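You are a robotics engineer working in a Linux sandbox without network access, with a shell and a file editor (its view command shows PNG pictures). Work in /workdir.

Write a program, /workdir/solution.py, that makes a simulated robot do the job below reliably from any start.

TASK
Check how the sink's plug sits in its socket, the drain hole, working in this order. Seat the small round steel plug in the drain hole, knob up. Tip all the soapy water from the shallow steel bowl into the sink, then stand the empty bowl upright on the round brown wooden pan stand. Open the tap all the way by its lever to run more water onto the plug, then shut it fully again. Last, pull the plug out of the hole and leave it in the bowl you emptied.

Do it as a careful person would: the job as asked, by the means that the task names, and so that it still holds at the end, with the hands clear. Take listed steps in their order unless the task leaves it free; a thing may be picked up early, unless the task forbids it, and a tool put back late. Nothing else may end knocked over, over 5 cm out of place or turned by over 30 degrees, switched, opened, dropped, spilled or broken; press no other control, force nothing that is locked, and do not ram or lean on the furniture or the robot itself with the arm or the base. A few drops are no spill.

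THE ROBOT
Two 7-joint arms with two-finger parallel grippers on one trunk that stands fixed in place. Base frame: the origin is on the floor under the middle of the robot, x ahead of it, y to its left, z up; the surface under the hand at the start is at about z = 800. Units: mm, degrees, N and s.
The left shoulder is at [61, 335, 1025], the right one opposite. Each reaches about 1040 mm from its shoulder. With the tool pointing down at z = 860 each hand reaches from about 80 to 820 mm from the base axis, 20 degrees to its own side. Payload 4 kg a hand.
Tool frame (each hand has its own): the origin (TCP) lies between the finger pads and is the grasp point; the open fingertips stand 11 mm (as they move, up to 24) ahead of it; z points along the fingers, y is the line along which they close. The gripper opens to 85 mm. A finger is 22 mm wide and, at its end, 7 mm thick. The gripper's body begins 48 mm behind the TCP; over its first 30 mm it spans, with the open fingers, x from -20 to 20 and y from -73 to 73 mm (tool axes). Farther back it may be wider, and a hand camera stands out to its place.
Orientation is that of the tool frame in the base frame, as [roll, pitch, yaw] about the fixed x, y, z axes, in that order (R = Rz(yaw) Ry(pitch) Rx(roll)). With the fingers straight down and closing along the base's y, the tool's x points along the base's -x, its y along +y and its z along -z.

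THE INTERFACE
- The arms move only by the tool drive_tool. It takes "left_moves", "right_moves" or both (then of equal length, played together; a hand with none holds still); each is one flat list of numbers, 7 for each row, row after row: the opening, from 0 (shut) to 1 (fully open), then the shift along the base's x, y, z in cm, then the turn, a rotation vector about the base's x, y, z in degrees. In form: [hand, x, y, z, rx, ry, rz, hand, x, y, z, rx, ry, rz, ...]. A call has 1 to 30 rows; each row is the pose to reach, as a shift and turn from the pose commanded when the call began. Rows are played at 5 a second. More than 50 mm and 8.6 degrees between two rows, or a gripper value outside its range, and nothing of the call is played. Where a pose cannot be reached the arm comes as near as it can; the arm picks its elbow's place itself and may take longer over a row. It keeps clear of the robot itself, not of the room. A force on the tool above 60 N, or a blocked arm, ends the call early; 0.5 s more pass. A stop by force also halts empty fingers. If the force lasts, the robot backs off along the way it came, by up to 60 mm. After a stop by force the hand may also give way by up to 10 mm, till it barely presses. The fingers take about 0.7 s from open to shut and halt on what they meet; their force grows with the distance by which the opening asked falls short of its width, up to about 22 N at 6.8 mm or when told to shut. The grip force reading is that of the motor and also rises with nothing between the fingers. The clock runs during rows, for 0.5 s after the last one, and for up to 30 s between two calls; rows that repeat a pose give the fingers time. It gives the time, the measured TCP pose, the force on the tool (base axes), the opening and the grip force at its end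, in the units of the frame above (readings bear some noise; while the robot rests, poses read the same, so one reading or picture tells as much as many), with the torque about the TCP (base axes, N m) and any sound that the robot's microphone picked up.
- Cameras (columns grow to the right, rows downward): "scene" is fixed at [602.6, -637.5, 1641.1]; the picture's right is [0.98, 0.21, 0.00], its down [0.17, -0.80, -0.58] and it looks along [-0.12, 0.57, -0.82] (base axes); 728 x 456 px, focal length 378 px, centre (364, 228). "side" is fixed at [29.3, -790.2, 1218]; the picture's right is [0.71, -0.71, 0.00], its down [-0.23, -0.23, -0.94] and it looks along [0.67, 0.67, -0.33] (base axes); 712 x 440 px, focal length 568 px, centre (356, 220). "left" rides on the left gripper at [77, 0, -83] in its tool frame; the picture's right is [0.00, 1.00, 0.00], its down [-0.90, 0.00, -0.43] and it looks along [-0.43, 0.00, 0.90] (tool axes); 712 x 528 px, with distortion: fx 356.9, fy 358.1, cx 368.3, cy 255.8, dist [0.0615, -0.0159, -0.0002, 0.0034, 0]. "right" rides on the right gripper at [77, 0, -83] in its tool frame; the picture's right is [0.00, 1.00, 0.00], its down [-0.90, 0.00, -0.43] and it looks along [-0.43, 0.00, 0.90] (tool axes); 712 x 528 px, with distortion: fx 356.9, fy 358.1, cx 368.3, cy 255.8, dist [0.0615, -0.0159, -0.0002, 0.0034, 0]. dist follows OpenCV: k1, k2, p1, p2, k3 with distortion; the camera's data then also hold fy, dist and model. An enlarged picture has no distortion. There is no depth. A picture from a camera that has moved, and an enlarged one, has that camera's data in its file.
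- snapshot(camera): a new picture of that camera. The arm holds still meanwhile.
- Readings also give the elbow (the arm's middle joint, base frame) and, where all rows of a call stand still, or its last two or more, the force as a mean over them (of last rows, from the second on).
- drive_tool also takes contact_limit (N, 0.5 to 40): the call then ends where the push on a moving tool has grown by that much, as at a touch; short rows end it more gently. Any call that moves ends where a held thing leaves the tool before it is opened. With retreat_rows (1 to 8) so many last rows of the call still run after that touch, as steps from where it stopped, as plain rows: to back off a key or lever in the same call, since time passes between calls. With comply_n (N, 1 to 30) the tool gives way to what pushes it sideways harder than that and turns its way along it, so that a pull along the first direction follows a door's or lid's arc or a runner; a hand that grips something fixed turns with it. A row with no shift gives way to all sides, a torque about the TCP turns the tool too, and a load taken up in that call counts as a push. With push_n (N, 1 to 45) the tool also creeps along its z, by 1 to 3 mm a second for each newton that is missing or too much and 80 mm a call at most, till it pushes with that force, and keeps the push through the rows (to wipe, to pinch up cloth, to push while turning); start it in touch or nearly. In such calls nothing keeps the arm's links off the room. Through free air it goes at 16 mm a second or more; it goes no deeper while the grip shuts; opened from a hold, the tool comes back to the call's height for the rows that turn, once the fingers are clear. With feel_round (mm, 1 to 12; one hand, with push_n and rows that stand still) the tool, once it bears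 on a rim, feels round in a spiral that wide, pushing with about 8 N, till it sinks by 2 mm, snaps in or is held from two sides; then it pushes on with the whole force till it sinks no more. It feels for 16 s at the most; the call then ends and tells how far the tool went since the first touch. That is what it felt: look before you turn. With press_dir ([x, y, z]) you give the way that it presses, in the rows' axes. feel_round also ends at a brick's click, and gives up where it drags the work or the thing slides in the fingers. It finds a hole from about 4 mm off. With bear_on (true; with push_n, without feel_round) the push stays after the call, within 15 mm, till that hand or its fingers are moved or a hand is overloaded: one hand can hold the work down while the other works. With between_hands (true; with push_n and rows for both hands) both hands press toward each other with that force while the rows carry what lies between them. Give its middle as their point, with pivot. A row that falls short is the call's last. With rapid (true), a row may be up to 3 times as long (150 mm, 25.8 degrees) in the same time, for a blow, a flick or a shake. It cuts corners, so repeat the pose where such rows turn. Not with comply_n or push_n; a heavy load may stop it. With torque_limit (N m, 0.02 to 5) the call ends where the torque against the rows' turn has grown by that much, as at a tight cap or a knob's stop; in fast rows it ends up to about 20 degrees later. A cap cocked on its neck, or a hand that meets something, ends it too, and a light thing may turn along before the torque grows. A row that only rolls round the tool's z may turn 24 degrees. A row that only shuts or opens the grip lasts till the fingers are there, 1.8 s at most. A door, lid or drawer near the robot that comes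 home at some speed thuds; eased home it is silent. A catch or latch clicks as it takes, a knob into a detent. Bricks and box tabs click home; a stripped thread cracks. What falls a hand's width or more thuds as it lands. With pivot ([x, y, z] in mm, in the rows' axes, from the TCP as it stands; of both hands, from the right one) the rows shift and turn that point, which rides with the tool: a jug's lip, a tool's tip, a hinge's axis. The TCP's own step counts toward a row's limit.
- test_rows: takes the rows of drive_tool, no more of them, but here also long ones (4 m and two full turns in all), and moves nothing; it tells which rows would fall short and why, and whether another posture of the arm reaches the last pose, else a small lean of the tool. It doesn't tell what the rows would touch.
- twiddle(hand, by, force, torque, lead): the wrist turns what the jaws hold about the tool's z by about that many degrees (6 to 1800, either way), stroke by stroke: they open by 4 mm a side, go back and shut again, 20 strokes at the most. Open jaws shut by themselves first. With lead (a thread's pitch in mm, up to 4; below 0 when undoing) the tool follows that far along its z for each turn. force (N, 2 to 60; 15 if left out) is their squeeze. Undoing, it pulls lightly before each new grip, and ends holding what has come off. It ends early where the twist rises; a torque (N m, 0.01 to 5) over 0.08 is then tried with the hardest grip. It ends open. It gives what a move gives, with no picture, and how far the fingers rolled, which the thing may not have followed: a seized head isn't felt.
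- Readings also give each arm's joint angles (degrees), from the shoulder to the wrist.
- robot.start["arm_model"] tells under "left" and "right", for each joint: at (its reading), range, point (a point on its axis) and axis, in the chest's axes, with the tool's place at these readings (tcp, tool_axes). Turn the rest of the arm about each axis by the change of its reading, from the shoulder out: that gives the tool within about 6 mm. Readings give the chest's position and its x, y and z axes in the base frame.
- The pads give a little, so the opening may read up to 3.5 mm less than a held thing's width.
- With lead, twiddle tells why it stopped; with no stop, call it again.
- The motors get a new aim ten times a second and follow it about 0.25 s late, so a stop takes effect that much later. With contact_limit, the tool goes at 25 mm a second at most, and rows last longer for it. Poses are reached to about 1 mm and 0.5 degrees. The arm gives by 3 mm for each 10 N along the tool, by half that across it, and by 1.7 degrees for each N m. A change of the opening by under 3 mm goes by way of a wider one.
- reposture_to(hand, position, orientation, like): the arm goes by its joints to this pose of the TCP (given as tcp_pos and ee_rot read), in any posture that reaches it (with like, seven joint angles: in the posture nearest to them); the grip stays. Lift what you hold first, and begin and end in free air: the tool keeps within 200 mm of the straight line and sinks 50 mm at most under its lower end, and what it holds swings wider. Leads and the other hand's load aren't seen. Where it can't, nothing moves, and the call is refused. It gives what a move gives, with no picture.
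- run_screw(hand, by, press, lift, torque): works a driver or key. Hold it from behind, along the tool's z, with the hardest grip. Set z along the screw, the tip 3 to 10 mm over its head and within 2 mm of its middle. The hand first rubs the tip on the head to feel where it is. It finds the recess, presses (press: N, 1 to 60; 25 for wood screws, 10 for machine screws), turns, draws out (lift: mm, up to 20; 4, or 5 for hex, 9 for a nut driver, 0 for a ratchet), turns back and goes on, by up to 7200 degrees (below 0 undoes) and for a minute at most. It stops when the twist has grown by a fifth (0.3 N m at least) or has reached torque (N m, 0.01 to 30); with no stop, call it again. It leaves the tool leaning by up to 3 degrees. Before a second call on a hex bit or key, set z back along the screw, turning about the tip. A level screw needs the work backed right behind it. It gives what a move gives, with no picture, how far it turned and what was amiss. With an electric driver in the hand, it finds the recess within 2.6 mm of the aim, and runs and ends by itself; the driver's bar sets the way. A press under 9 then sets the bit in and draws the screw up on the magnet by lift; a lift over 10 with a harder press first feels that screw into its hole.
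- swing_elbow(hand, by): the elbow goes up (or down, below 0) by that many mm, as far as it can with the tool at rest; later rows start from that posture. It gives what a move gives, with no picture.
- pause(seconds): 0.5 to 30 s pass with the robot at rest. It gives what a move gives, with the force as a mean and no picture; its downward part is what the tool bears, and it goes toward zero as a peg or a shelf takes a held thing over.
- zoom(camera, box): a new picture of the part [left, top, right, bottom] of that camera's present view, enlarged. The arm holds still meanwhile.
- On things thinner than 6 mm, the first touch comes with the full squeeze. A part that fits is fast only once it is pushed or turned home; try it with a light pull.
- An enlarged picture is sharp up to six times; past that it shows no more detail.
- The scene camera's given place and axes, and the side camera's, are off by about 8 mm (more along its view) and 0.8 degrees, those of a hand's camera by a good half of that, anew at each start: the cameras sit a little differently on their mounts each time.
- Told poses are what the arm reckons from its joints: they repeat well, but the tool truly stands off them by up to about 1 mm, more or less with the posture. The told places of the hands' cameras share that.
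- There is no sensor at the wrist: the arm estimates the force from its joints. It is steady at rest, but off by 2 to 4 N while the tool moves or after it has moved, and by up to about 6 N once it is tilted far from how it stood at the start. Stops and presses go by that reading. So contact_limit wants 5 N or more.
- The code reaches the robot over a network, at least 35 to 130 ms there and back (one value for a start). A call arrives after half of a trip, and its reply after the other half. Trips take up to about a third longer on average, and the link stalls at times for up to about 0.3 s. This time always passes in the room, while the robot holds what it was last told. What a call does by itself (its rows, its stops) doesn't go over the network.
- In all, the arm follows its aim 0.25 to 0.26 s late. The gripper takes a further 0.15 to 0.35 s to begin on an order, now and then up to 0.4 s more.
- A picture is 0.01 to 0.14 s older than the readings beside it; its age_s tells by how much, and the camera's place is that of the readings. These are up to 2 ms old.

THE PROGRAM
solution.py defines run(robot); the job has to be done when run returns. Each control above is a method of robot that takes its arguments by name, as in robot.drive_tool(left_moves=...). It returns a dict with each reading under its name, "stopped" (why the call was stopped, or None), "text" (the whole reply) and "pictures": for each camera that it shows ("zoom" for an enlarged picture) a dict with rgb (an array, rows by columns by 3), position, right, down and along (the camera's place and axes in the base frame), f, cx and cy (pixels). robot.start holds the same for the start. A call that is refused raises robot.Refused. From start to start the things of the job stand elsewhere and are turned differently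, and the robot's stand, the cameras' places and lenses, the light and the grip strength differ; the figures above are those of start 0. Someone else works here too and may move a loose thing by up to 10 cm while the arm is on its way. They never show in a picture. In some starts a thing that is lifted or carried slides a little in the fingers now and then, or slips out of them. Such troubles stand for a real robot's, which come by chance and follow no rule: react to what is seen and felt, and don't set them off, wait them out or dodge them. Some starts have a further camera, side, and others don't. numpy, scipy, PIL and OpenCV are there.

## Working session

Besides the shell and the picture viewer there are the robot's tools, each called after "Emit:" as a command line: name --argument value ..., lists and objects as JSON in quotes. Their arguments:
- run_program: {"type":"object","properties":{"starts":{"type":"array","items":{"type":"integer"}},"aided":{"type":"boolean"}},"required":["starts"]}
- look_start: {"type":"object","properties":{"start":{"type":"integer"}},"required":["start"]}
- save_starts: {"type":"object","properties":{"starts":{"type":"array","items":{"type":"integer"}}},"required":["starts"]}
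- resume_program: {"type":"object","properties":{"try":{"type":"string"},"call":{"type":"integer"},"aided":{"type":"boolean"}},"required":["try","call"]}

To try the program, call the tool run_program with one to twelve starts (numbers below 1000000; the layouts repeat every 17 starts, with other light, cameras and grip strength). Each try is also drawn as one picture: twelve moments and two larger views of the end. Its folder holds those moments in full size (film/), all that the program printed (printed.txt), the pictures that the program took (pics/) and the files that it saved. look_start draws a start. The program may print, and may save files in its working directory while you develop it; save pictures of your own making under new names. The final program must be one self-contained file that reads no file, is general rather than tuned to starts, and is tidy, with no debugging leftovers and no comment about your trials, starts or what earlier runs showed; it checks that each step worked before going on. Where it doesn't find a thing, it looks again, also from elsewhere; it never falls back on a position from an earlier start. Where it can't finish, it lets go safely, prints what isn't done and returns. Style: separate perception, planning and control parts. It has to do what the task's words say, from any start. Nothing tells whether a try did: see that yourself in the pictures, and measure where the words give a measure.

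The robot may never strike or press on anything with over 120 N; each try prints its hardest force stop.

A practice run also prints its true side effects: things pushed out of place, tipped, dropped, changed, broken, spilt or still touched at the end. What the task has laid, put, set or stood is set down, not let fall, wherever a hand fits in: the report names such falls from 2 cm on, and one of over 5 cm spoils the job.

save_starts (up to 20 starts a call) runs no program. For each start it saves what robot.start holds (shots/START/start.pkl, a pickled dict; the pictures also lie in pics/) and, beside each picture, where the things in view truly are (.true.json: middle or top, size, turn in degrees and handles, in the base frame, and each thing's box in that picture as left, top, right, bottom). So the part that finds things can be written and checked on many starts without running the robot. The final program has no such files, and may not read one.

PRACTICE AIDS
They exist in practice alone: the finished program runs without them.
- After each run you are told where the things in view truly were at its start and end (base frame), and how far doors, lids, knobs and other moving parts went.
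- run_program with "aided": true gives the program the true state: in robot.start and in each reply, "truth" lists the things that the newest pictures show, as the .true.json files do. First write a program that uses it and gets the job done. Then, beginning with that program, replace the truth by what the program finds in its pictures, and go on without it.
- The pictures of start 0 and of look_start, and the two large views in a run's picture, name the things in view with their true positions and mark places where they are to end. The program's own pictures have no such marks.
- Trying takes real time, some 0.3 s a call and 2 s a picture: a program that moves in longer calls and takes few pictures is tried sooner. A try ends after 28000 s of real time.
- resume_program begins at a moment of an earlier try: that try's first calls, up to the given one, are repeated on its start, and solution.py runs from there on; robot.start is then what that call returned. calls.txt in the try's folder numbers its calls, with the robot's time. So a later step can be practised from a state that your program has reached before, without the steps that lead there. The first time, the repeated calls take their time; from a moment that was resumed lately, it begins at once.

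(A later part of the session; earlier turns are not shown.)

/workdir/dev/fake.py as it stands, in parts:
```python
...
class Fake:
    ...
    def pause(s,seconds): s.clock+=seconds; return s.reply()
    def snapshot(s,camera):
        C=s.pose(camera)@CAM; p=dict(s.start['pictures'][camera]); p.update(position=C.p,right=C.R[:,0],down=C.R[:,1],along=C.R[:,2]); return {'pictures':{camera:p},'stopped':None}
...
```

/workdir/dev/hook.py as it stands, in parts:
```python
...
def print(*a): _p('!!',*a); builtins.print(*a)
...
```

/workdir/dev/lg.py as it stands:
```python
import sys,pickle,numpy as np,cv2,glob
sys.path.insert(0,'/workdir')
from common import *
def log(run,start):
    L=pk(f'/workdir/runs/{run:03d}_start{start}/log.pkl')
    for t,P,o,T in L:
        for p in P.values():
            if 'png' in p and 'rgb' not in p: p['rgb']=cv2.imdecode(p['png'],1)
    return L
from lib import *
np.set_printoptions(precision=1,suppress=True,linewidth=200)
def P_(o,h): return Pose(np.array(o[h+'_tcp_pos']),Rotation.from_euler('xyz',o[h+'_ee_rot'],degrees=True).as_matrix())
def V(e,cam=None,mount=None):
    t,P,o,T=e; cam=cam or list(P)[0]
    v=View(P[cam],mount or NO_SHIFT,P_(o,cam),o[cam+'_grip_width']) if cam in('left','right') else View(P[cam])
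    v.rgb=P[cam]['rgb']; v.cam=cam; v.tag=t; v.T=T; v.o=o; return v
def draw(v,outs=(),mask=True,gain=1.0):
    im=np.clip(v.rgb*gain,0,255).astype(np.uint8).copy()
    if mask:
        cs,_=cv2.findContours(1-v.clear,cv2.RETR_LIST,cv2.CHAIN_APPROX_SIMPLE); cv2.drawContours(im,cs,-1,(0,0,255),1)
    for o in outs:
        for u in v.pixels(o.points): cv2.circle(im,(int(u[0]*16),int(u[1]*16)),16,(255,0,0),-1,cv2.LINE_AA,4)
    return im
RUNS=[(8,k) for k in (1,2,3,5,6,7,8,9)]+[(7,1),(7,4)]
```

View /workdir/runs/032_start110/film.png

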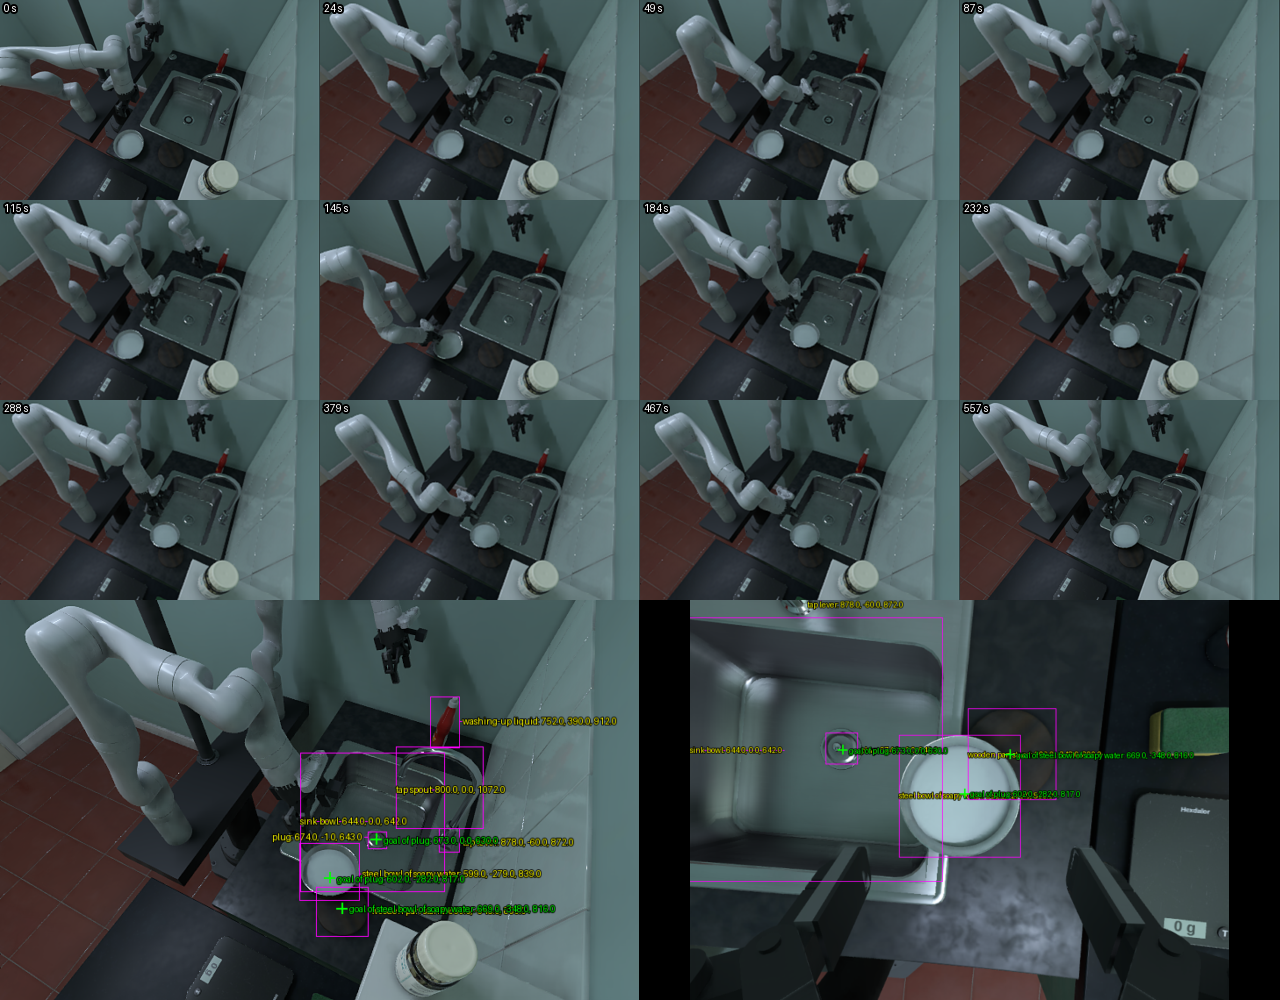

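```bash
cd /workdir; ls runs/032_start110 runs/032_start110/pics | head -70; sed -n 45,85p runs/032_start110/calls.txt | cut -c1-260
```

```text
runs/032_start110:
calls.txt
film
film.png
pics
printed.txt
solution.py

runs/032_start110/pics:
000_left.json
000_left.png
000_right.json
000_right.png
000_scene.json
000_scene.png
000_side.json
000_side.png
008_left.json
008_left.png
017_right.json
017_right.png
023_left.json
023_left.png
035_right.json
035_right.png
041_left.json
041_left.png
051_left.json
051_left.png
066_left.json
066_left.png
074_right.json
074_right.png
075_right.json
075_right.png
077_left.json
077_left.png
086_right.json
086_right.png
107_right.json
107_right.png
108_right.json
108_right.png
109_left.json
109_left.png
116_right.json
116_right.png
119_right.json
119_right.png
122_right.json
122_right.png
124_right.json
124_right.png
128_right.json
128_right.png
130_right.json
130_right.png
133_right.json
133_right.png
136_right.json
136_right.png
144_right.json
144_right.png
145_right.json
145_right.png
146_left.json
146_left.png
153_right.json
153_right.png
155_right.json
45 101.6 s drive_tool
46 102.8 s drive_tool
47 104.8 s drive_tool
48 106.0 s drive_tool
49 108.4 s drive_tool
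50 108.5 s snapshot
51 110.9 s drive_tool
52 113.0 s reposture_to
53 115.0 s reposture_to
54 117.0 s reposture_to
55 119.1 s reposture_to
56 120.5 s drive_tool
57 120.6 s snapshot
58 121.4 s snapshot
59 121.9 s snapshot
60 126.5 s reposture_to
61 128.6 s reposture_to
62 130.8 s reposture_to
63 132.9 s reposture_to
64 135.0 s reposture_to
65 136.7 s drive_tool
66 136.8 s snapshot
67 139.3 s drive_tool
68 143.5 s drive_tool
69 144.9 s drive_tool
70 147.1 s drive_tool
71 153.8 s drive_tool
72 160.1 s drive_tool
73 161.6 s drive_tool
74 162.8 s drive_tool
75 164.1 s drive_tool
76 166.1 s drive_tool
77 168.3 s reposture_to
78 170.5 s reposture_to
79 172.6 s reposture_to
80 174.7 s reposture_to
81 176.8 s reposture_to
82 178.2 s drive_tool
83 178.2 s snapshot
84 179.0 s snapshot
85 179.2 s snapshot
```

```bash
cd /workdir; cat dev/e31.py | head -70; cat dev/t_dr.py | head -50; cat dev/common.py
```

```text
def _run(robot):
    robot.start.update({k:v for k,v in MODEL.items() if k not in robot.start})
    link=Link(robot); arm=Arm(link,'right'); arm.opening=0.0
    def rep(tag):
        link.call('snapshot',camera='scene'); t=_T['steel bowl of soapy water']; builtins.print(tag,link.readings['clock'],t['centre'],t['tilt'],t['foot_top_z'],'tcp',arm.pose.p,arm.width,arm._read('wrist_force'),arm._read('moment'))
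    sink=sink_pose([623,0,630,0]); goal=pour_way(sink,-1,-20,5.0)[0].raised(DZ)
    for k in range(3):
        r=arm.play(subdivide(arm.pose,[goal],5.0,1.5),contact_limit=5.0); builtins.print(r,arm._read('wrist_force')); w=arm.weigh(.6); rep('stop')
        if not r or w<2: break
    arm.weigh(2.); rep('end')
from lg import *
def cal(run,start):
    s,m=pk(f'/workdir/runs/{run:03d}_start{start}/cal.pkl'); return sink_pose(s),{h:small_pose(x) for h,x in m.items()}
def views(run,start):
    L=log(run,start); sink,M=cal(run,start)
    return sink,[V(e,None,M[list(e[1])[0]]) for e in L[1:] if list(e[1])[0] in M]
if __name__=='__main__':
    sink,vs=views(13,2); ims=[];lab=[]
    for k,v in enumerate(vs):
        d=length(v.camera.p-sink.p); u=v.pixels(sink.p)
        if d<420 and v.shows(u[None])[0]:
            r=int(70*357/d); x,y=u.astype(int); im=cv2.copyMakeBorder(v.rgb,200,200,200,200,0)[y+200-r:y+200+r,x+200-r:x+200+r]
            sc=search([v],[DRAIN_OUTLINE],places_around(sink.p,3,1),4.5,1.0).max()
            ims.append(cv2.resize(im,(240,240))); lab.append(f'{k} {d:.0f} {sc:.2f}')
    sheet(ims,5,'../view/a.png',1,lab)
import pickle, json, glob, os, numpy as np, cv2
def load(n):
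    s=pickle.load(open(f'/workdir/shots/{n}/start.pkl','rb'))
    t={}
    for f in glob.glob(f'/workdir/shots/{n}/pics/*.true.json'):
        for th in json.load(open(f))['things']:
            t.setdefault(th['name'],th)
    return s,t
def sheet(ims,cols,path,scale=1.0,labels=None):
    ims=[cv2.resize(i,None,fx=scale,fy=scale,interpolation=cv2.INTER_AREA if scale<1 else cv2.INTER_CUBIC) for i in ims]
    h=max(i.shape[0] for i in ims); w=max(i.shape[1] for i in ims)
    rows=(len(ims)+cols-1)//cols
    out=np.zeros((rows*h,cols*w,3),np.uint8)
    for k,i in enumerate(ims):
        if i.ndim==2: i=np.dstack([i]*3)
        i=np.ascontiguousarray(i)
        if labels: cv2.putText(i,str(labels[k]),(4,16),0,0.55,(255,255,0),2)
        out[k//cols*h:k//cols*h+i.shape[0],k%cols*w:k%cols*w+i.shape[1]]=i
    cv2.imwrite(path,out[:,:,::-1])
def pk(path): return pickle.load(open(path,'rb'))
```

```bash
cd /workdir; for s in 109 111; do echo == $s; awk 'NR>=58 && NR<=150' runs/032_start$s/calls.txt | awk '{printf "%s:%s:%s ", $1,$2,substr($4,1,4)}'; echo; done; cat dev/hook.py 2>/dev/null | head -120; ls dev
```

```text
== 109
58:118.5:snap 59:119.4:snap 60:119.9:snap 61:125.3:repo 62:127.3:repo 63:129.3:repo 64:131.3:repo 65:133.3:repo 66:135.1:driv 67:135.2:snap 68:137.9:driv 69:142.1:driv 70:143.5:driv 71:145.7:driv 72:148.3:driv 73:150.2:driv 74:151.6:driv 75:153.7:driv 76:155.8:repo 77:157.8:repo 78:159.8:repo 79:161.8:repo 80:163.9:repo 81:165.9:repo 82:167.5:driv 83:167.6:snap 84:168.4:snap 85:168.9:snap 86:173.8:repo 87:175.7:repo 88:177.7:repo 89:179.7:repo 90:181.6:repo 91:183.4:driv 92:183.5:snap 93:186.1:driv 94:190.3:driv 95:191.7:driv 96:193.9:driv 97:200.6:driv 98:201.4:driv 99:203.0:paus 100:207.0:driv 101:211.0:driv 102:212.6:paus 103:218.5:driv 104:220.1:paus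 105:225.5:driv 106:229.5:driv 107:230.7:driv 108:234.1:driv 109:234.2:snap 110:237.1:repo 111:239.1:repo 112:240.9:driv 113:241.0:snap 114:241.9:snap 115:242.1:snap 116:244.6:repo 117:246.3:repo 118:248.2:repo 119:250.4:driv 120:253.2:driv 121:254.4:driv 122:258.9:driv 123:261.6:driv 124:261.7:snap 125:267.0:driv 126:268.8:driv 127:270.2:driv 128:273.4:driv 129:275.4:repo 130:277.4:repo 131:279.1:repo 132:280.6:driv 133:280.7:snap 134:280.8:snap 135:281.6:snap 136:284.4:repo 137:286.4:repo 138:288.5:repo 139:290.7:repo 140:290.8:snap 141:295.3:repo 142:297.5:driv 143:297.6:snap 144:299.8:driv 145:301.8:driv 146:303.7:driv 147:305.4:driv 148:310.0:driv 149:314.2:driv 150:314.3:snap 
== 111
58:118.0:repo 59:120.1:repo 60:122.0:driv 61:122.1:snap 62:122.9:snap 63:123.4:snap 64:128.1:repo 65:130.0:repo 66:132.0:repo 67:134.0:repo 68:135.9:repo 69:137.9:repo 70:139.7:driv 71:139.7:snap 72:142.2:driv 73:146.4:driv 74:147.8:driv 75:149.7:driv 76:151.7:driv 77:153.4:driv 78:154.8:driv 79:156.8:driv 80:158.8:repo 81:160.9:repo 82:162.9:repo 83:165.0:repo 84:167.0:repo 85:169.1:repo 86:170.6:driv 87:170.7:snap 88:171.4:snap 89:171.8:snap 90:175.9:repo 91:177.9:repo 92:179.8:repo 93:181.8:repo 94:183.8:repo 95:185.7:repo 96:187.5:driv 97:187.6:snap 98:190.0:driv 99:194.2:driv 100:195.5:driv 101:197.5:driv 102:199.2:driv 103:200.9:driv 104:202.3:driv 105:204.2:driv 106:206.3:repo 107:208.3:repo 108:210.4:repo 109:212.4:repo 110:214.4:repo 111:216.5:repo 112:217.8:driv 113:217.9:snap 114:218.6:snap 115:218.9:snap 116:223.0:repo 117:225.0:repo 118:226.9:repo 119:228.9:repo 120:230.9:repo 121:232.8:repo 122:234.6:driv 123:234.7:snap 124:237.0:driv 125:241.2:driv 126:242.6:driv 127:244.7:driv 128:251.4:driv 129:256.1:driv 130:257.9:driv 131:259.1:driv 132:261.1:driv 133:263.2:repo 134:265.3:repo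 135:267.4:repo 136:269.6:repo 137:271.7:repo 138:273.2:driv 139:273.3:snap 140:274.1:snap 141:274.5:snap 142:279.9:repo 143:282.0:repo 144:284.1:repo 145:286.2:repo 146:288.0:driv 147:288.1:snap 148:290.7:driv 149:294.9:driv 150:296.2:driv 


# ---- practice hook ----
import pickle, builtins, inspect, time, traceback
_OUT=open('out.txt','w'); _LOG=[]; _T={}; _S={'link':None}
np.set_printoptions(precision=1,suppress=True,linewidth=200)
def _p(*a): builtins.print(f"[{_S['link'].readings['clock'] if _S['link'] else 0:.0f}]",*a,file=_OUT,flush=True)
def print(*a): _p('!!',*a); builtins.print(*a)
_call=Link.call
def _who():
    return next((f.function for f in inspect.stack(0)[2:] if isinstance(f.frame.f_locals.get('self'),Job)),'')
def call(self,tool,**kw):
    _S['link']=self; o=_call(self,tool,**kw)
    for th in o.get('truth',[]): _T[th['name']]=th
    if tool=='snapshot': _LOG.append((_who(),o['pictures'],{k:v for k,v in self.readings.items() if k not in('pictures','arm_model','truth')},dict(_T)))
    elif o.get('stopped'):
        h='left' if 'left_moves' in kw or kw.get('hand')=='left' else 'right'
        _p('stop' if 'contact_limit' in kw else '!! STOP',_who(),o['stopped'][:130] if 'contact_limit' not in kw else '',o[h+'_tcp_pos'],o[h+'_wrist_force'],o[h+'_grip_width'])
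    if 'leant' in o.get('text','') or 'short' in o.get('text',''): _p('!! TEXT',_who(),[l for l in o['text'].split('\n') if 'leant' in l or 'short' in l])
    return o
Link.call=call
def _wrap(name,key=None):
    f=globals()[name]
    def g(*a,**k):
        r=f(*a,**k); t=_T.get(key); e=''
        if t and isinstance(r,np.ndarray):
            c=np.array(t['centre'][:2]+[t['foot_top_z'][0]]) if 'foot_top_z' in t and 'top' not in t else np.array(t['top']); e=f'err {r-c}'+(f' TILT {t["tilt"]}' if t.get('tilt',0)>3 else '')
        if name=='survey_sink' and r: e=[r[0].p,round(bearing(r[0].R[:,0]),2)]+[np.r_[m.p,turn_between(np.eye(3),m.R)] for m in r[1].values()]; _S['cal']=r; _p(name,*e); return r
        if r is not None or name not in('bottle_on_counter',): _p(name,r,e)
        return r
    globals()[name]=g
for n,k in (('survey_sink',None),('plug_on_counter','plug'),('plug_in_basin','plug'),('plug_in_bowl','plug'),('plug_on_drain','plug'),('drain_middle','kitchen sink plug hole'),('bowl_at','steel bowl of soapy water'),('stand_at','wooden pan stand'),('stand_beside_bowl','wooden pan stand'),('bottle_on_counter','washing-up liquid'),('stream_fit',None),('drain_state',None)): _wrap(n,k)
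def _m(cls,name):
    f=getattr(cls,name)
    def g(self,*a,**k):
        t=time.process_time(); r=f(self,*a,**k); (cls is Planner and name!='choose' and isinstance(r[0],Pose)) or _p(name,_who(),str((r[0],r[2]) if name=='choose_with_posture' else r).replace('np.float64','').replace('array',''),f'cpu {time.process_time()-t:.1f}' if cls is Planner else ''); return r
    setattr(cls,name,g)
_m(Planner,'choose'); _m(Planner,'choose_with_posture'); _m(Arm,'weigh'); _m(Job,'turn_lever')
_run=run
def run(robot):
    for th in robot.start.get('truth',[]): _T[th['name']]=th
    _LOG.append(('start',robot.start['pictures'],{k:v for k,v in robot.start.items() if k!='pictures'},dict(_T)))
    try: _run(robot)
    except Exception: _p('!! CRASH',traceback.format_exc()); raise
    finally:
        pickle.dump([(t,{c:{k:v for k,v in p.items() if k!='rgb'}|{'png':cv2.imencode('.png',p['rgb'])[1]} for c,p in P.items()},o,T) for t,P,o,T in _LOG],open('log.pkl','wb'))
        if 'cal' in _S: pickle.dump((np.r_[_S['cal'][0].p,bearing(_S['cal'][0].R[:,0])],{h:np.r_[m.p,turn_between(np.eye(3),m.R)] for h,m in _S['cal'][1].items()}),open('cal.pkl','wb'))
_swing=Arm.swing
def _sw(self,pose,joints):
    r=_swing(self,pose,joints)
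    if np.abs(self.joints-joints).max()>3: _p('DEV swing',_who(),joints,self.joints)
    return r
Arm.swing=_sw
_glide=Arm.glide
def _gl(self,waypoints,*a):
    q0=self.joints; Q=self.model.follow(q0,subdivide(self.pose,waypoints,15.,3.5)); r=_glide(self,waypoints,*a)
    if Q is not None and not r and np.abs(self.joints-Q[-1]).max()>4: _p('DEV glide',_who(),q0,Q[-1],self.joints)
    return r
Arm.glide=_gl
_cfb=Job.carry_full_bowl
def _cf(self,arm,goal):
    def rep(tag):
        if _T:
            _call(arm.link,'snapshot',camera='scene'); t=next((t for t in arm.link.readings.get('truth',[]) if 'soapy' in t['name']),None)
            if t: _p('BOWL',tag,t['centre'],t['tilt'],t['foot_top_z'],arm.pose.p,arm.width,arm._read('finger_force'))
    rep('lifted')
    try: return _cfb(self,arm,goal)
    finally: rep('carried')
Job.carry_full_bowl=_cf
aided_job.py
base.py
cal.pkl
common.py
cover.py
cover.txt
e1.py
e10.py
e11.py
e2.py
e3.py
e30.py
e31.py
e4.py
e5.py
e6.py
e7.py
e8.py
e9.py
ed.py
fake.py
fitw.py
fitw2.py
fitw3.py
fitw4.py
fitw5.py
hook.py
lg.py
lib.py
lint.py
mk.sh
model80.py
o.sh
rnd.py
rnd2.py
s10.py
src_021
src_022
src_031
t.py
t_bot.py
t_cl.py
t_dev.py
t_dr.py
t_dr2.py
t_fetch.py
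t_find.py
t_held.py
t_pb.py
t_pud.py
t_rad.py
t_seat.py
t_sl.py
v.py
```

```bash
cd /workdir; cat > dev/probe.py <<'E'
import numpy as np
def run(robot):
    s=robot.start
    print(s.get('text','')[:900])
    r=robot.snapshot(camera='scene')
    for t in r.get('truth',[]):
        if 'soapy' in t['name']: print({k:t[k] for k in ('centre','tilt','foot_top_z') if k in t})
    r=robot.pause(seconds=1.0); print(r['right_wrist_force'],r['right_moment'],r['right_tcp_pos'],r['right_grip_width'],r['right_finger_force'])
E
cp dev/probe.py solution.py; head -3 runs/032_start109/calls.txt
```

```text
1 3.0 s reposture_to
2 5.2 s reposture_to
3 7.4 s reposture_to
```

Emit:
resume_program --try "032_start109" --call 71 --aided true

```text
start 109: the program ran to its end; ended at 147 s after 2 calls; force stops 0; side effects: suds bowl is still touched; picture: runs/033_start109/film.png
truly, at the start (base frame, mm): plug middle [533.0, 316.0, 813.0], turned 88.0 degrees; kitchen sink plug hole top [623.0, 0.0, 630.0], turned -90.0 degrees; steel bowl of soapy water middle [480.0, -354.0, 829.0], turned -91.0 degrees; sink bowl middle [594.0, 0.0, 642.0], turned -90.0 degrees; wooden pan stand middle [809.0, -424.0, 807.0], turned -69.0 degrees; tap lever middle [828.0, -60.0, 872.0], turned to 0.0 degrees (shut 0.0, open 40.0); tap spout middle [750.0, 0.0, 1072.0], turned to 0.0 degrees (shut 0.0, open 60.0)
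truly, at the end (base frame, mm): plug middle [624.0, 0.0, 643.0], turned 39.0 degrees; kitchen sink plug hole top [623.0, 0.0, 630.0], turned -90.0 degrees; steel bowl of soapy water middle [476.0, -356.0, 842.0], turned -94.0 degrees; sink bowl middle [594.0, 0.0, 642.0], turned -90.0 degrees; wooden pan stand middle [809.0, -424.0, 807.0], turned -69.0 degrees; tap lever middle [828.0, -60.0, 872.0], turned to 0.0 degrees (shut 0.0, open 40.0); kitchen scale middle [470.0, -630.0, 809.0], turned -90.0 degrees; washing-up liquid middle [748.0, 390.0, 912.0], turned -90.0 degrees; kitchen scale tare button middle [384.0, -685.0, 819.0], slid to -0.0 (shut 0.0, open 2.0); tap spout middle [750.0, 0.0, 1072.0], turned to 0.0 degrees (shut 0.0, open 60.0); sponge middle [675.0, -610.0, 816.0]
truly, parts that move: tap lever turns from 0 (shut) to 40 (open) degrees: 0 at the start, 0 to 0 on the way, 0 at the end; tap spout turns from 0 (shut) to 60 (open) degrees: 0 at the start, 0 to 0 on the way, 0 at the end; kitchen scale tare button slides from 0 (shut) to 2 (open) mm: -0 at the start, -0 to -0 on the way, -0 at the end
clock: 145.7
left_tcp_pos: [523.3, 292.9, 1133.3]
left_ee_rot: [-179.9, -24.9, -4.8]
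left_wrist_force: [-0.2, -0.1, 0.6]
left_moment: [0.05, 0.07, -0.1]
left_grip_width: 85.2
left_finger_force: 0.2
left_joint angles: [-3.4, 3.2, -8.2, 92.5, 0.6, 59.4, -0.1]
left_elbow: [82.1, 337.0, 1444.9]
right_tcp_pos: [404.2, -336.3, 849.9]
right_ee_rot: [166.3, -29.4, 81.5]
right_wrist_force: [-3.3, 0.0, -7.5]
right_moment: [0.26, -0.32, -0.11]
right_grip_width: 5.6
right_finger_force: 21.4
right_joint angles: [-36.2, 25.4, -8.2, 134.5, -62.2, 32.6, 163.7]
right_elbow: [202.0, -440.0, 1405.0]
right joints allow a turn about the tool's z of: [350.0, -150.0]
chest position: [0.3, 0.0, 1024.9]
chest axes: [[1.0, 0.0, -0.0001], [0.0, 1.0, 0.0001], [0.0001, -0.0001, 1.0]]
{'centre': [476.0, -356.0, 843.0], 'tilt': 2, 'foot_top_z': [810.0, 875.0]}
[-2.5, 0.1, -6.5] [0.22, -0.14, 0.01] [404.2, -336.3, 849.8] 5.6 21.0
```

Emit:
resume_program --try "032_start109" --call 72 --aided true

```text
start 109: the program ran to its end; ended at 150 s after 2 calls; force stops 0; side effects: suds bowl is still touched; picture: runs/034_start109/film.png
truly, at the start (base frame, mm): plug middle [533.0, 316.0, 813.0], turned 88.0 degrees; kitchen sink plug hole top [623.0, 0.0, 630.0], turned -90.0 degrees; steel bowl of soapy water middle [480.0, -354.0, 829.0], turned -91.0 degrees; sink bowl middle [594.0, 0.0, 642.0], turned -90.0 degrees; wooden pan stand middle [809.0, -424.0, 807.0], turned -69.0 degrees; tap lever middle [828.0, -60.0, 872.0], turned to 0.0 degrees (shut 0.0, open 40.0); tap spout middle [750.0, 0.0, 1072.0], turned to 0.0 degrees (shut 0.0, open 60.0)
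truly, at the end (base frame, mm): plug middle [624.0, 0.0, 643.0], turned 39.0 degrees; kitchen sink plug hole top [623.0, 0.0, 630.0], turned -90.0 degrees; steel bowl of soapy water middle [498.0, -335.0, 845.0], turned -91.0 degrees; sink bowl middle [594.0, 0.0, 642.0], turned -90.0 degrees; wooden pan stand middle [809.0, -424.0, 807.0], turned -69.0 degrees; tap lever middle [828.0, -60.0, 872.0], turned to 0.0 degrees (shut 0.0, open 40.0); kitchen scale middle [470.0, -630.0, 809.0], turned -90.0 degrees; washing-up liquid middle [748.0, 390.0, 912.0], turned -90.0 degrees; kitchen scale tare button middle [384.0, -685.0, 819.0], slid to -0.0 (shut 0.0, open 2.0); tap spout middle [750.0, 0.0, 1072.0], turned to 0.0 degrees (shut 0.0, open 60.0); sponge middle [675.0, -610.0, 816.0]
truly, parts that move: tap lever turns from 0 (shut) to 40 (open) degrees: 0 at the start, 0 to 0 on the way, 0 at the end; tap spout turns from 0 (shut) to 60 (open) degrees: 0 at the start, 0 to 0 on the way, 0 at the end; kitchen scale tare button slides from 0 (shut) to 2 (open) mm: -0 at the start, -0 to -0 on the way, -0 at the end
clock: 148.3
left_tcp_pos: [523.3, 293.0, 1133.3]
left_ee_rot: [-179.9, -24.9, -4.8]
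left_wrist_force: [0.1, 0.3, 0.1]
left_moment: [-0.1, 0.04, -0.07]
left_grip_width: 85.2
left_finger_force: 0.2
left_joint angles: [-3.4, 3.2, -8.2, 92.5, 0.6, 59.4, -0.1]
left_elbow: [82.1, 337.0, 1444.9]
right_tcp_pos: [424.8, -319.8, 851.9]
right_ee_rot: [165.3, -29.2, 85.4]
right_wrist_force: [-2.9, 2.4, -6.7]
right_moment: [-0.05, -0.1, -0.29]
right_grip_width: 5.6
right_finger_force: 21.4
right_joint angles: [-32.6, 26.3, -9.4, 131.4, -60.7, 32.4, 161.0]
right_elbow: [214.0, -435.0, 1402.0]
right joints allow a turn about the tool's z of: [350.0, -150.0]
chest position: [0.3, 0.0, 1024.9]
chest axes: [[1.0, 0.0, -0.0001], [0.0, 1.0, 0.0001], [0.0001, -0.0001, 1.0]]
stopped in row 10 (right hand): the force on the tool changed by as much as was asked; the commanded pose now lies on the row's line, a
{'centre': [498.0, -335.0, 845.0], 'tilt': 2, 'foot_top_z': [812.0, 878.0]}
[-2.9, 0.0, -6.2] [0.16, -0.05, -0.21] [424.7, -319.8, 851.7] 5.6 21.0
```

Emit:
resume_program --try "032_start111" --call 76 --aided true

```text
start 111: the program ran to its end; ended at 153 s after 2 calls; force stops 0; side effects: suds bowl is still touched; picture: runs/035_start111/film.png
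truly, at the start (base frame, mm): plug middle [457.0, 386.0, 813.0], turned -2.0 degrees; kitchen sink plug hole top [623.0, 0.0, 630.0], turned -90.0 degrees; steel bowl of soapy water middle [391.0, -397.0, 829.0], turned -100.0 degrees; sink bowl middle [594.0, 0.0, 642.0], turned -90.0 degrees; wooden pan stand middle [679.0, -416.0, 807.0], turned -25.0 degrees; tap lever middle [828.0, -60.0, 872.0], turned to 0.0 degrees (shut 0.0, open 40.0); tap spout middle [750.0, 0.0, 1072.0], turned to 0.0 degrees (shut 0.0, open 60.0)
truly, at the end (base frame, mm): plug middle [622.0, 1.0, 643.0], turned -55.0 degrees; kitchen sink plug hole top [623.0, 0.0, 630.0], turned -90.0 degrees; steel bowl of soapy water middle [402.0, -389.0, 844.0], turned -101.0 degrees; sink bowl middle [594.0, 0.0, 642.0], turned -90.0 degrees; wooden pan stand middle [679.0, -416.0, 807.0], turned -25.0 degrees; tap lever middle [828.0, -60.0, 872.0], turned to 0.0 degrees (shut 0.0, open 40.0); kitchen scale middle [470.0, -630.0, 809.0], turned -90.0 degrees; washing-up liquid middle [711.0, 390.0, 912.0], turned -90.0 degrees; tap spout middle [750.0, 0.0, 1072.0], turned to 0.0 degrees (shut 0.0, open 60.0); sponge middle [675.0, -610.0, 816.0]
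truly, parts that move: tap lever turns from 0 (shut) to 40 (open) degrees: 0 at the start, 0 to 0 on the way, 0 at the end; tap spout turns from 0 (shut) to 60 (open) degrees: 0 at the start, 0 to 0 on the way, 0 at the end
clock: 151.7
left_tcp_pos: [522.0, 293.3, 1133.4]
left_ee_rot: [179.9, -25.2, -4.8]
left_wrist_force: [2.2, -0.9, 3.2]
left_moment: [0.09, 0.68, 0.16]
left_grip_width: 85.2
left_finger_force: 0.0
left_joint angles: [0.7, 2.7, -3.6, 93.1, -0.2, 59.1, 0.6]
left_elbow: [78.9, 334.9, 1444.9]
right_tcp_pos: [326.2, -388.7, 851.0]
right_ee_rot: [165.9, -29.2, 96.7]
right_wrist_force: [-1.1, -3.2, -5.8]
right_moment: [0.38, 0.36, -0.12]
right_grip_width: 5.2
right_finger_force: 43.7
right_joint angles: [-64.9, 28.1, -24.9, 132.1, -30.6, 38.3, 161.3]
right_elbow: [138.2, -510.1, 1397.1]
right joints allow a turn about the tool's z of: [360.0, -140.0]
chest position: [-0.1, 0.0, 1024.9]
chest axes: [[1.0, 0.0, -0.0001], [0.0, 1.0, 0.0001], [0.0001, -0.0001, 1.0]]
stopped in row 7 (right hand): the force on the tool changed by as much as was asked; the commanded pose now lies on the row's line, as
{'centre': [401.0, -388.0, 844.0], 'tilt': 2, 'foot_top_z': [810.0, 877.0]}
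[-1.0, -2.7, -4.6] [0.23, 0.46, -0.07] [327.1, -388.9, 851.4] 5.2 43.5
```

Emit:
resume_program --try "032_start111" --call 102 --aided true

```text
start 111: the program ran to its end; ended at 201 s after 2 calls; force stops 0; side effects: suds bowl is still touched; picture: runs/036_start111/film.png
truly, at the start (base frame, mm): plug middle [457.0, 386.0, 813.0], turned -2.0 degrees; kitchen sink plug hole top [623.0, 0.0, 630.0], turned -90.0 degrees; steel bowl of soapy water middle [391.0, -397.0, 829.0], turned -100.0 degrees; sink bowl middle [594.0, 0.0, 642.0], turned -90.0 degrees; wooden pan stand middle [679.0, -416.0, 807.0], turned -25.0 degrees; tap lever middle [828.0, -60.0, 872.0], turned to 0.0 degrees (shut 0.0, open 40.0); tap spout middle [750.0, 0.0, 1072.0], turned to 0.0 degrees (shut 0.0, open 60.0)
truly, at the end (base frame, mm): plug middle [622.0, 1.0, 643.0], turned -55.0 degrees; kitchen sink plug hole top [623.0, 0.0, 630.0], turned -90.0 degrees; steel bowl of soapy water middle [407.0, -382.0, 845.0], turned -102.0 degrees; sink bowl middle [594.0, 0.0, 642.0], turned -90.0 degrees; wooden pan stand middle [679.0, -416.0, 807.0], turned -25.0 degrees; tap lever middle [828.0, -60.0, 872.0], turned to 0.0 degrees (shut 0.0, open 40.0); kitchen scale middle [470.0, -630.0, 809.0], turned -90.0 degrees; washing-up liquid middle [711.0, 390.0, 912.0], turned -90.0 degrees; tap spout middle [750.0, 0.0, 1072.0], turned to 0.0 degrees (shut 0.0, open 60.0); sponge middle [675.0, -610.0, 816.0]
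truly, parts that move: tap lever turns from 0 (shut) to 40 (open) degrees: 0 at the start, 0 to 0 on the way, 0 at the end; tap spout turns from 0 (shut) to 60 (open) degrees: 0 at the start, 0 to 0 on the way, 0 at the end
clock: 199.2
left_tcp_pos: [521.9, 293.2, 1133.4]
left_ee_rot: [179.9, -25.2, -4.8]
left_wrist_force: [2.3, -0.7, 0.8]
left_moment: [0.03, 0.48, 0.16]
left_grip_width: 85.2
left_finger_force: 0.0
left_joint angles: [0.7, 2.7, -3.6, 93.1, -0.2, 59.1, 0.6]
left_elbow: [78.9, 334.9, 1444.9]
right_tcp_pos: [332.5, -382.2, 851.5]
right_ee_rot: [165.7, -29.4, 96.8]
right_wrist_force: [-3.4, -1.5, -4.8]
right_moment: [0.17, 0.12, -0.28]
right_grip_width: 5.2
right_finger_force: 43.4
right_joint angles: [-61.9, 27.8, -22.9, 132.1, -33.1, 38.5, 162.5]
right_elbow: [146.2, -504.1, 1398.1]
right joints allow a turn about the tool's z of: [360.0, -140.0]
chest position: [-0.1, 0.0, 1024.9]
chest axes: [[1.0, 0.0, -0.0001], [0.0, 1.0, 0.0001], [0.0001, -0.0001, 1.0]]
stopped in row 5 (right hand): the force on the tool changed by as much as was asked; the commanded pose now lies on the row's line, as
{'centre': [407.0, -382.0, 845.0], 'tilt': 2, 'foot_top_z': [811.0, 879.0]}
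[-2.4, -2.5, -5.4] [0.36, 0.23, -0.17] [332.5, -382.2, 851.6] 5.2 43.1
```

Emit:
resume_program --try "032_start111" --call 129 --aided true

```text
start 111: the program ran to its end; ended at 258 s after 2 calls; force stops 0; side effects: suds bowl is still touched; picture: runs/037_start111/film.png
truly, at the start (base frame, mm): plug middle [457.0, 386.0, 813.0], turned -2.0 degrees; kitchen sink plug hole top [623.0, 0.0, 630.0], turned -90.0 degrees; steel bowl of soapy water middle [391.0, -397.0, 829.0], turned -100.0 degrees; sink bowl middle [594.0, 0.0, 642.0], turned -90.0 degrees; wooden pan stand middle [679.0, -416.0, 807.0], turned -25.0 degrees; tap lever middle [828.0, -60.0, 872.0], turned to 0.0 degrees (shut 0.0, open 40.0); tap spout middle [750.0, 0.0, 1072.0], turned to 0.0 degrees (shut 0.0, open 60.0)
truly, at the end (base frame, mm): plug middle [622.0, 1.0, 643.0], turned -55.0 degrees; kitchen sink plug hole top [623.0, 0.0, 630.0], turned -90.0 degrees; steel bowl of soapy water middle [541.0, -283.0, 845.0], turned -102.0 degrees; sink bowl middle [594.0, 0.0, 642.0], turned -90.0 degrees; wooden pan stand middle [679.0, -416.0, 807.0], turned -25.0 degrees; tap lever middle [828.0, -60.0, 872.0], turned to 0.0 degrees (shut 0.0, open 40.0); washing-up liquid middle [711.0, 390.0, 912.0], turned -90.0 degrees; kitchen scale middle [470.0, -630.0, 809.0], turned -90.0 degrees; tap spout middle [750.0, 0.0, 1072.0], turned to 0.0 degrees (shut 0.0, open 60.0); sponge middle [675.0, -610.0, 816.0]
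truly, parts that move: tap lever turns from 0 (shut) to 40 (open) degrees: 0 at the start, 0 to 0 on the way, 0 at the end; tap spout turns from 0 (shut) to 60 (open) degrees: 0 at the start, 0 to 0 on the way, 0 at the end
clock: 256.1
left_tcp_pos: [521.9, 293.3, 1133.4]
left_ee_rot: [179.9, -25.2, -4.8]
left_wrist_force: [2.3, -0.2, 1.1]
left_moment: [0.04, 0.66, 0.35]
left_grip_width: 85.2
left_finger_force: 0.0
left_joint angles: [0.7, 2.7, -3.6, 93.1, -0.2, 59.1, 0.6]
left_elbow: [78.9, 334.9, 1444.9]
right_tcp_pos: [466.1, -283.9, 851.4]
right_ee_rot: [165.3, -29.6, 97.5]
right_wrist_force: [0.1, -2.7, -5.0]
right_moment: [0.3, 0.56, 0.16]
right_grip_width: 5.2
right_finger_force: 43.5
right_joint angles: [-35.4, 33.3, -24.2, 120.1, -39.3, 32.0, 143.1]
right_elbow: [243.2, -467.1, 1378.1]
right joints allow a turn about the tool's z of: [350.0, -140.0]
chest position: [-0.1, 0.0, 1024.9]
chest axes: [[1.0, 0.0, -0.0001], [0.0, 1.0, 0.0001], [0.0001, -0.0001, 1.0]]
stopped in row 21 (right hand): the force on the tool changed by as much as was asked; the commanded pose now lies on the row's line, as f
{'centre': [541.0, -283.0, 844.0], 'tilt': 3, 'foot_top_z': [810.0, 879.0]}
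[0.0, -0.2, -4.5] [-0.03, 0.53, 0.03] [466.3, -284.1, 851.5] 5.2 43.2
```

Emit:
resume_program --try "032_start110" --call 72 --aided true

```text
start 110: the program ran to its end; ended at 162 s after 2 calls; force stops 0; side effects: suds bowl is still touched; picture: runs/038_start110/film.png
truly, at the start (base frame, mm): plug middle [364.0, 405.0, 813.0], turned 159.0 degrees; kitchen sink plug hole top [673.0, 0.0, 630.0], turned -90.0 degrees; steel bowl of soapy water middle [440.0, -408.0, 829.0], turned -113.0 degrees; sink bowl middle [644.0, 0.0, 642.0], turned -90.0 degrees; wooden pan stand middle [669.0, -348.0, 807.0], turned -41.0 degrees; tap lever middle [878.0, -60.0, 872.0], turned to 0.0 degrees (shut 0.0, open 40.0); kitchen scale middle [520.0, -630.0, 809.0], turned -90.0 degrees; tap spout middle [800.0, 0.0, 1072.0], turned to 0.0 degrees (shut 0.0, open 60.0)
truly, at the end (base frame, mm): plug middle [674.0, -1.0, 643.0], turned 72.0 degrees; kitchen sink plug hole top [673.0, 0.0, 630.0], turned -90.0 degrees; steel bowl of soapy water middle [600.0, -280.0, 844.0], turned -102.0 degrees; sink bowl middle [644.0, 0.0, 642.0], turned -90.0 degrees; wooden pan stand middle [669.0, -348.0, 807.0], turned -41.0 degrees; tap lever middle [878.0, -60.0, 872.0], turned to 0.0 degrees (shut 0.0, open 40.0); washing-up liquid middle [752.0, 390.0, 912.0], turned -90.0 degrees; kitchen scale middle [520.0, -630.0, 809.0], turned -90.0 degrees; tap spout middle [800.0, 0.0, 1072.0], turned to 0.0 degrees (shut 0.0, open 60.0); sponge middle [725.0, -610.0, 816.0]; kitchen scale tare button middle [434.0, -685.0, 819.0], slid to -0.0 (shut 0.0, open 2.0)
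truly, parts that move: tap lever turns from 0 (shut) to 40 (open) degrees: 0 at the start, 0 to 0 on the way, 0 at the end; tap spout turns from 0 (shut) to 60 (open) degrees: 0 at the start, 0 to 0 on the way, 0 at the end; kitchen scale tare button slides from 0 (shut) to 2 (open) mm: -0 at the start, -0 to -0 on the way, -0 at the end
clock: 160.1
left_tcp_pos: [574.4, 292.0, 1131.9]
left_ee_rot: [-180.0, -25.2, -4.8]
left_wrist_force: [-0.3, 0.4, -0.9]
left_moment: [-0.18, -0.07, -0.13]
left_grip_width: 85.3
left_finger_force: 0.0
left_joint angles: [2.3, 9.8, -1.9, 85.3, 0.0, 59.8, 0.7]
left_elbow: [131.0, 332.9, 1439.1]
right_tcp_pos: [525.9, -276.6, 850.4]
right_ee_rot: [165.4, -29.2, 94.8]
right_wrist_force: [0.0, -0.2, -4.2]
right_moment: [-0.04, 0.34, 0.02]
right_grip_width: 6.1
right_finger_force: 27.0
right_joint angles: [-20.8, 34.8, -9.7, 111.6, -46.6, 37.5, 142.6]
right_elbow: [282.0, -420.1, 1370.9]
right joints allow a turn about the tool's z of: [340.0, -140.0]
chest position: [0.1, -0.0, 1024.8]
chest axes: [[1.0, 0.0, -0.0001], [0.0, 1.0, 0.0], [0.0001, 0.0, 1.0]]
stopped in row 29 (right hand): the force on the tool changed by as much as was asked; the commanded pose now lies on the row's line, as fa
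{'centre': [600.0, -280.0, 844.0], 'tilt': 2, 'foot_top_z': [811.0, 877.0]}
[0.4, 0.2, -4.7] [-0.02, 0.4, 0.06] [525.8, -276.7, 850.3] 6.1 26.6
```

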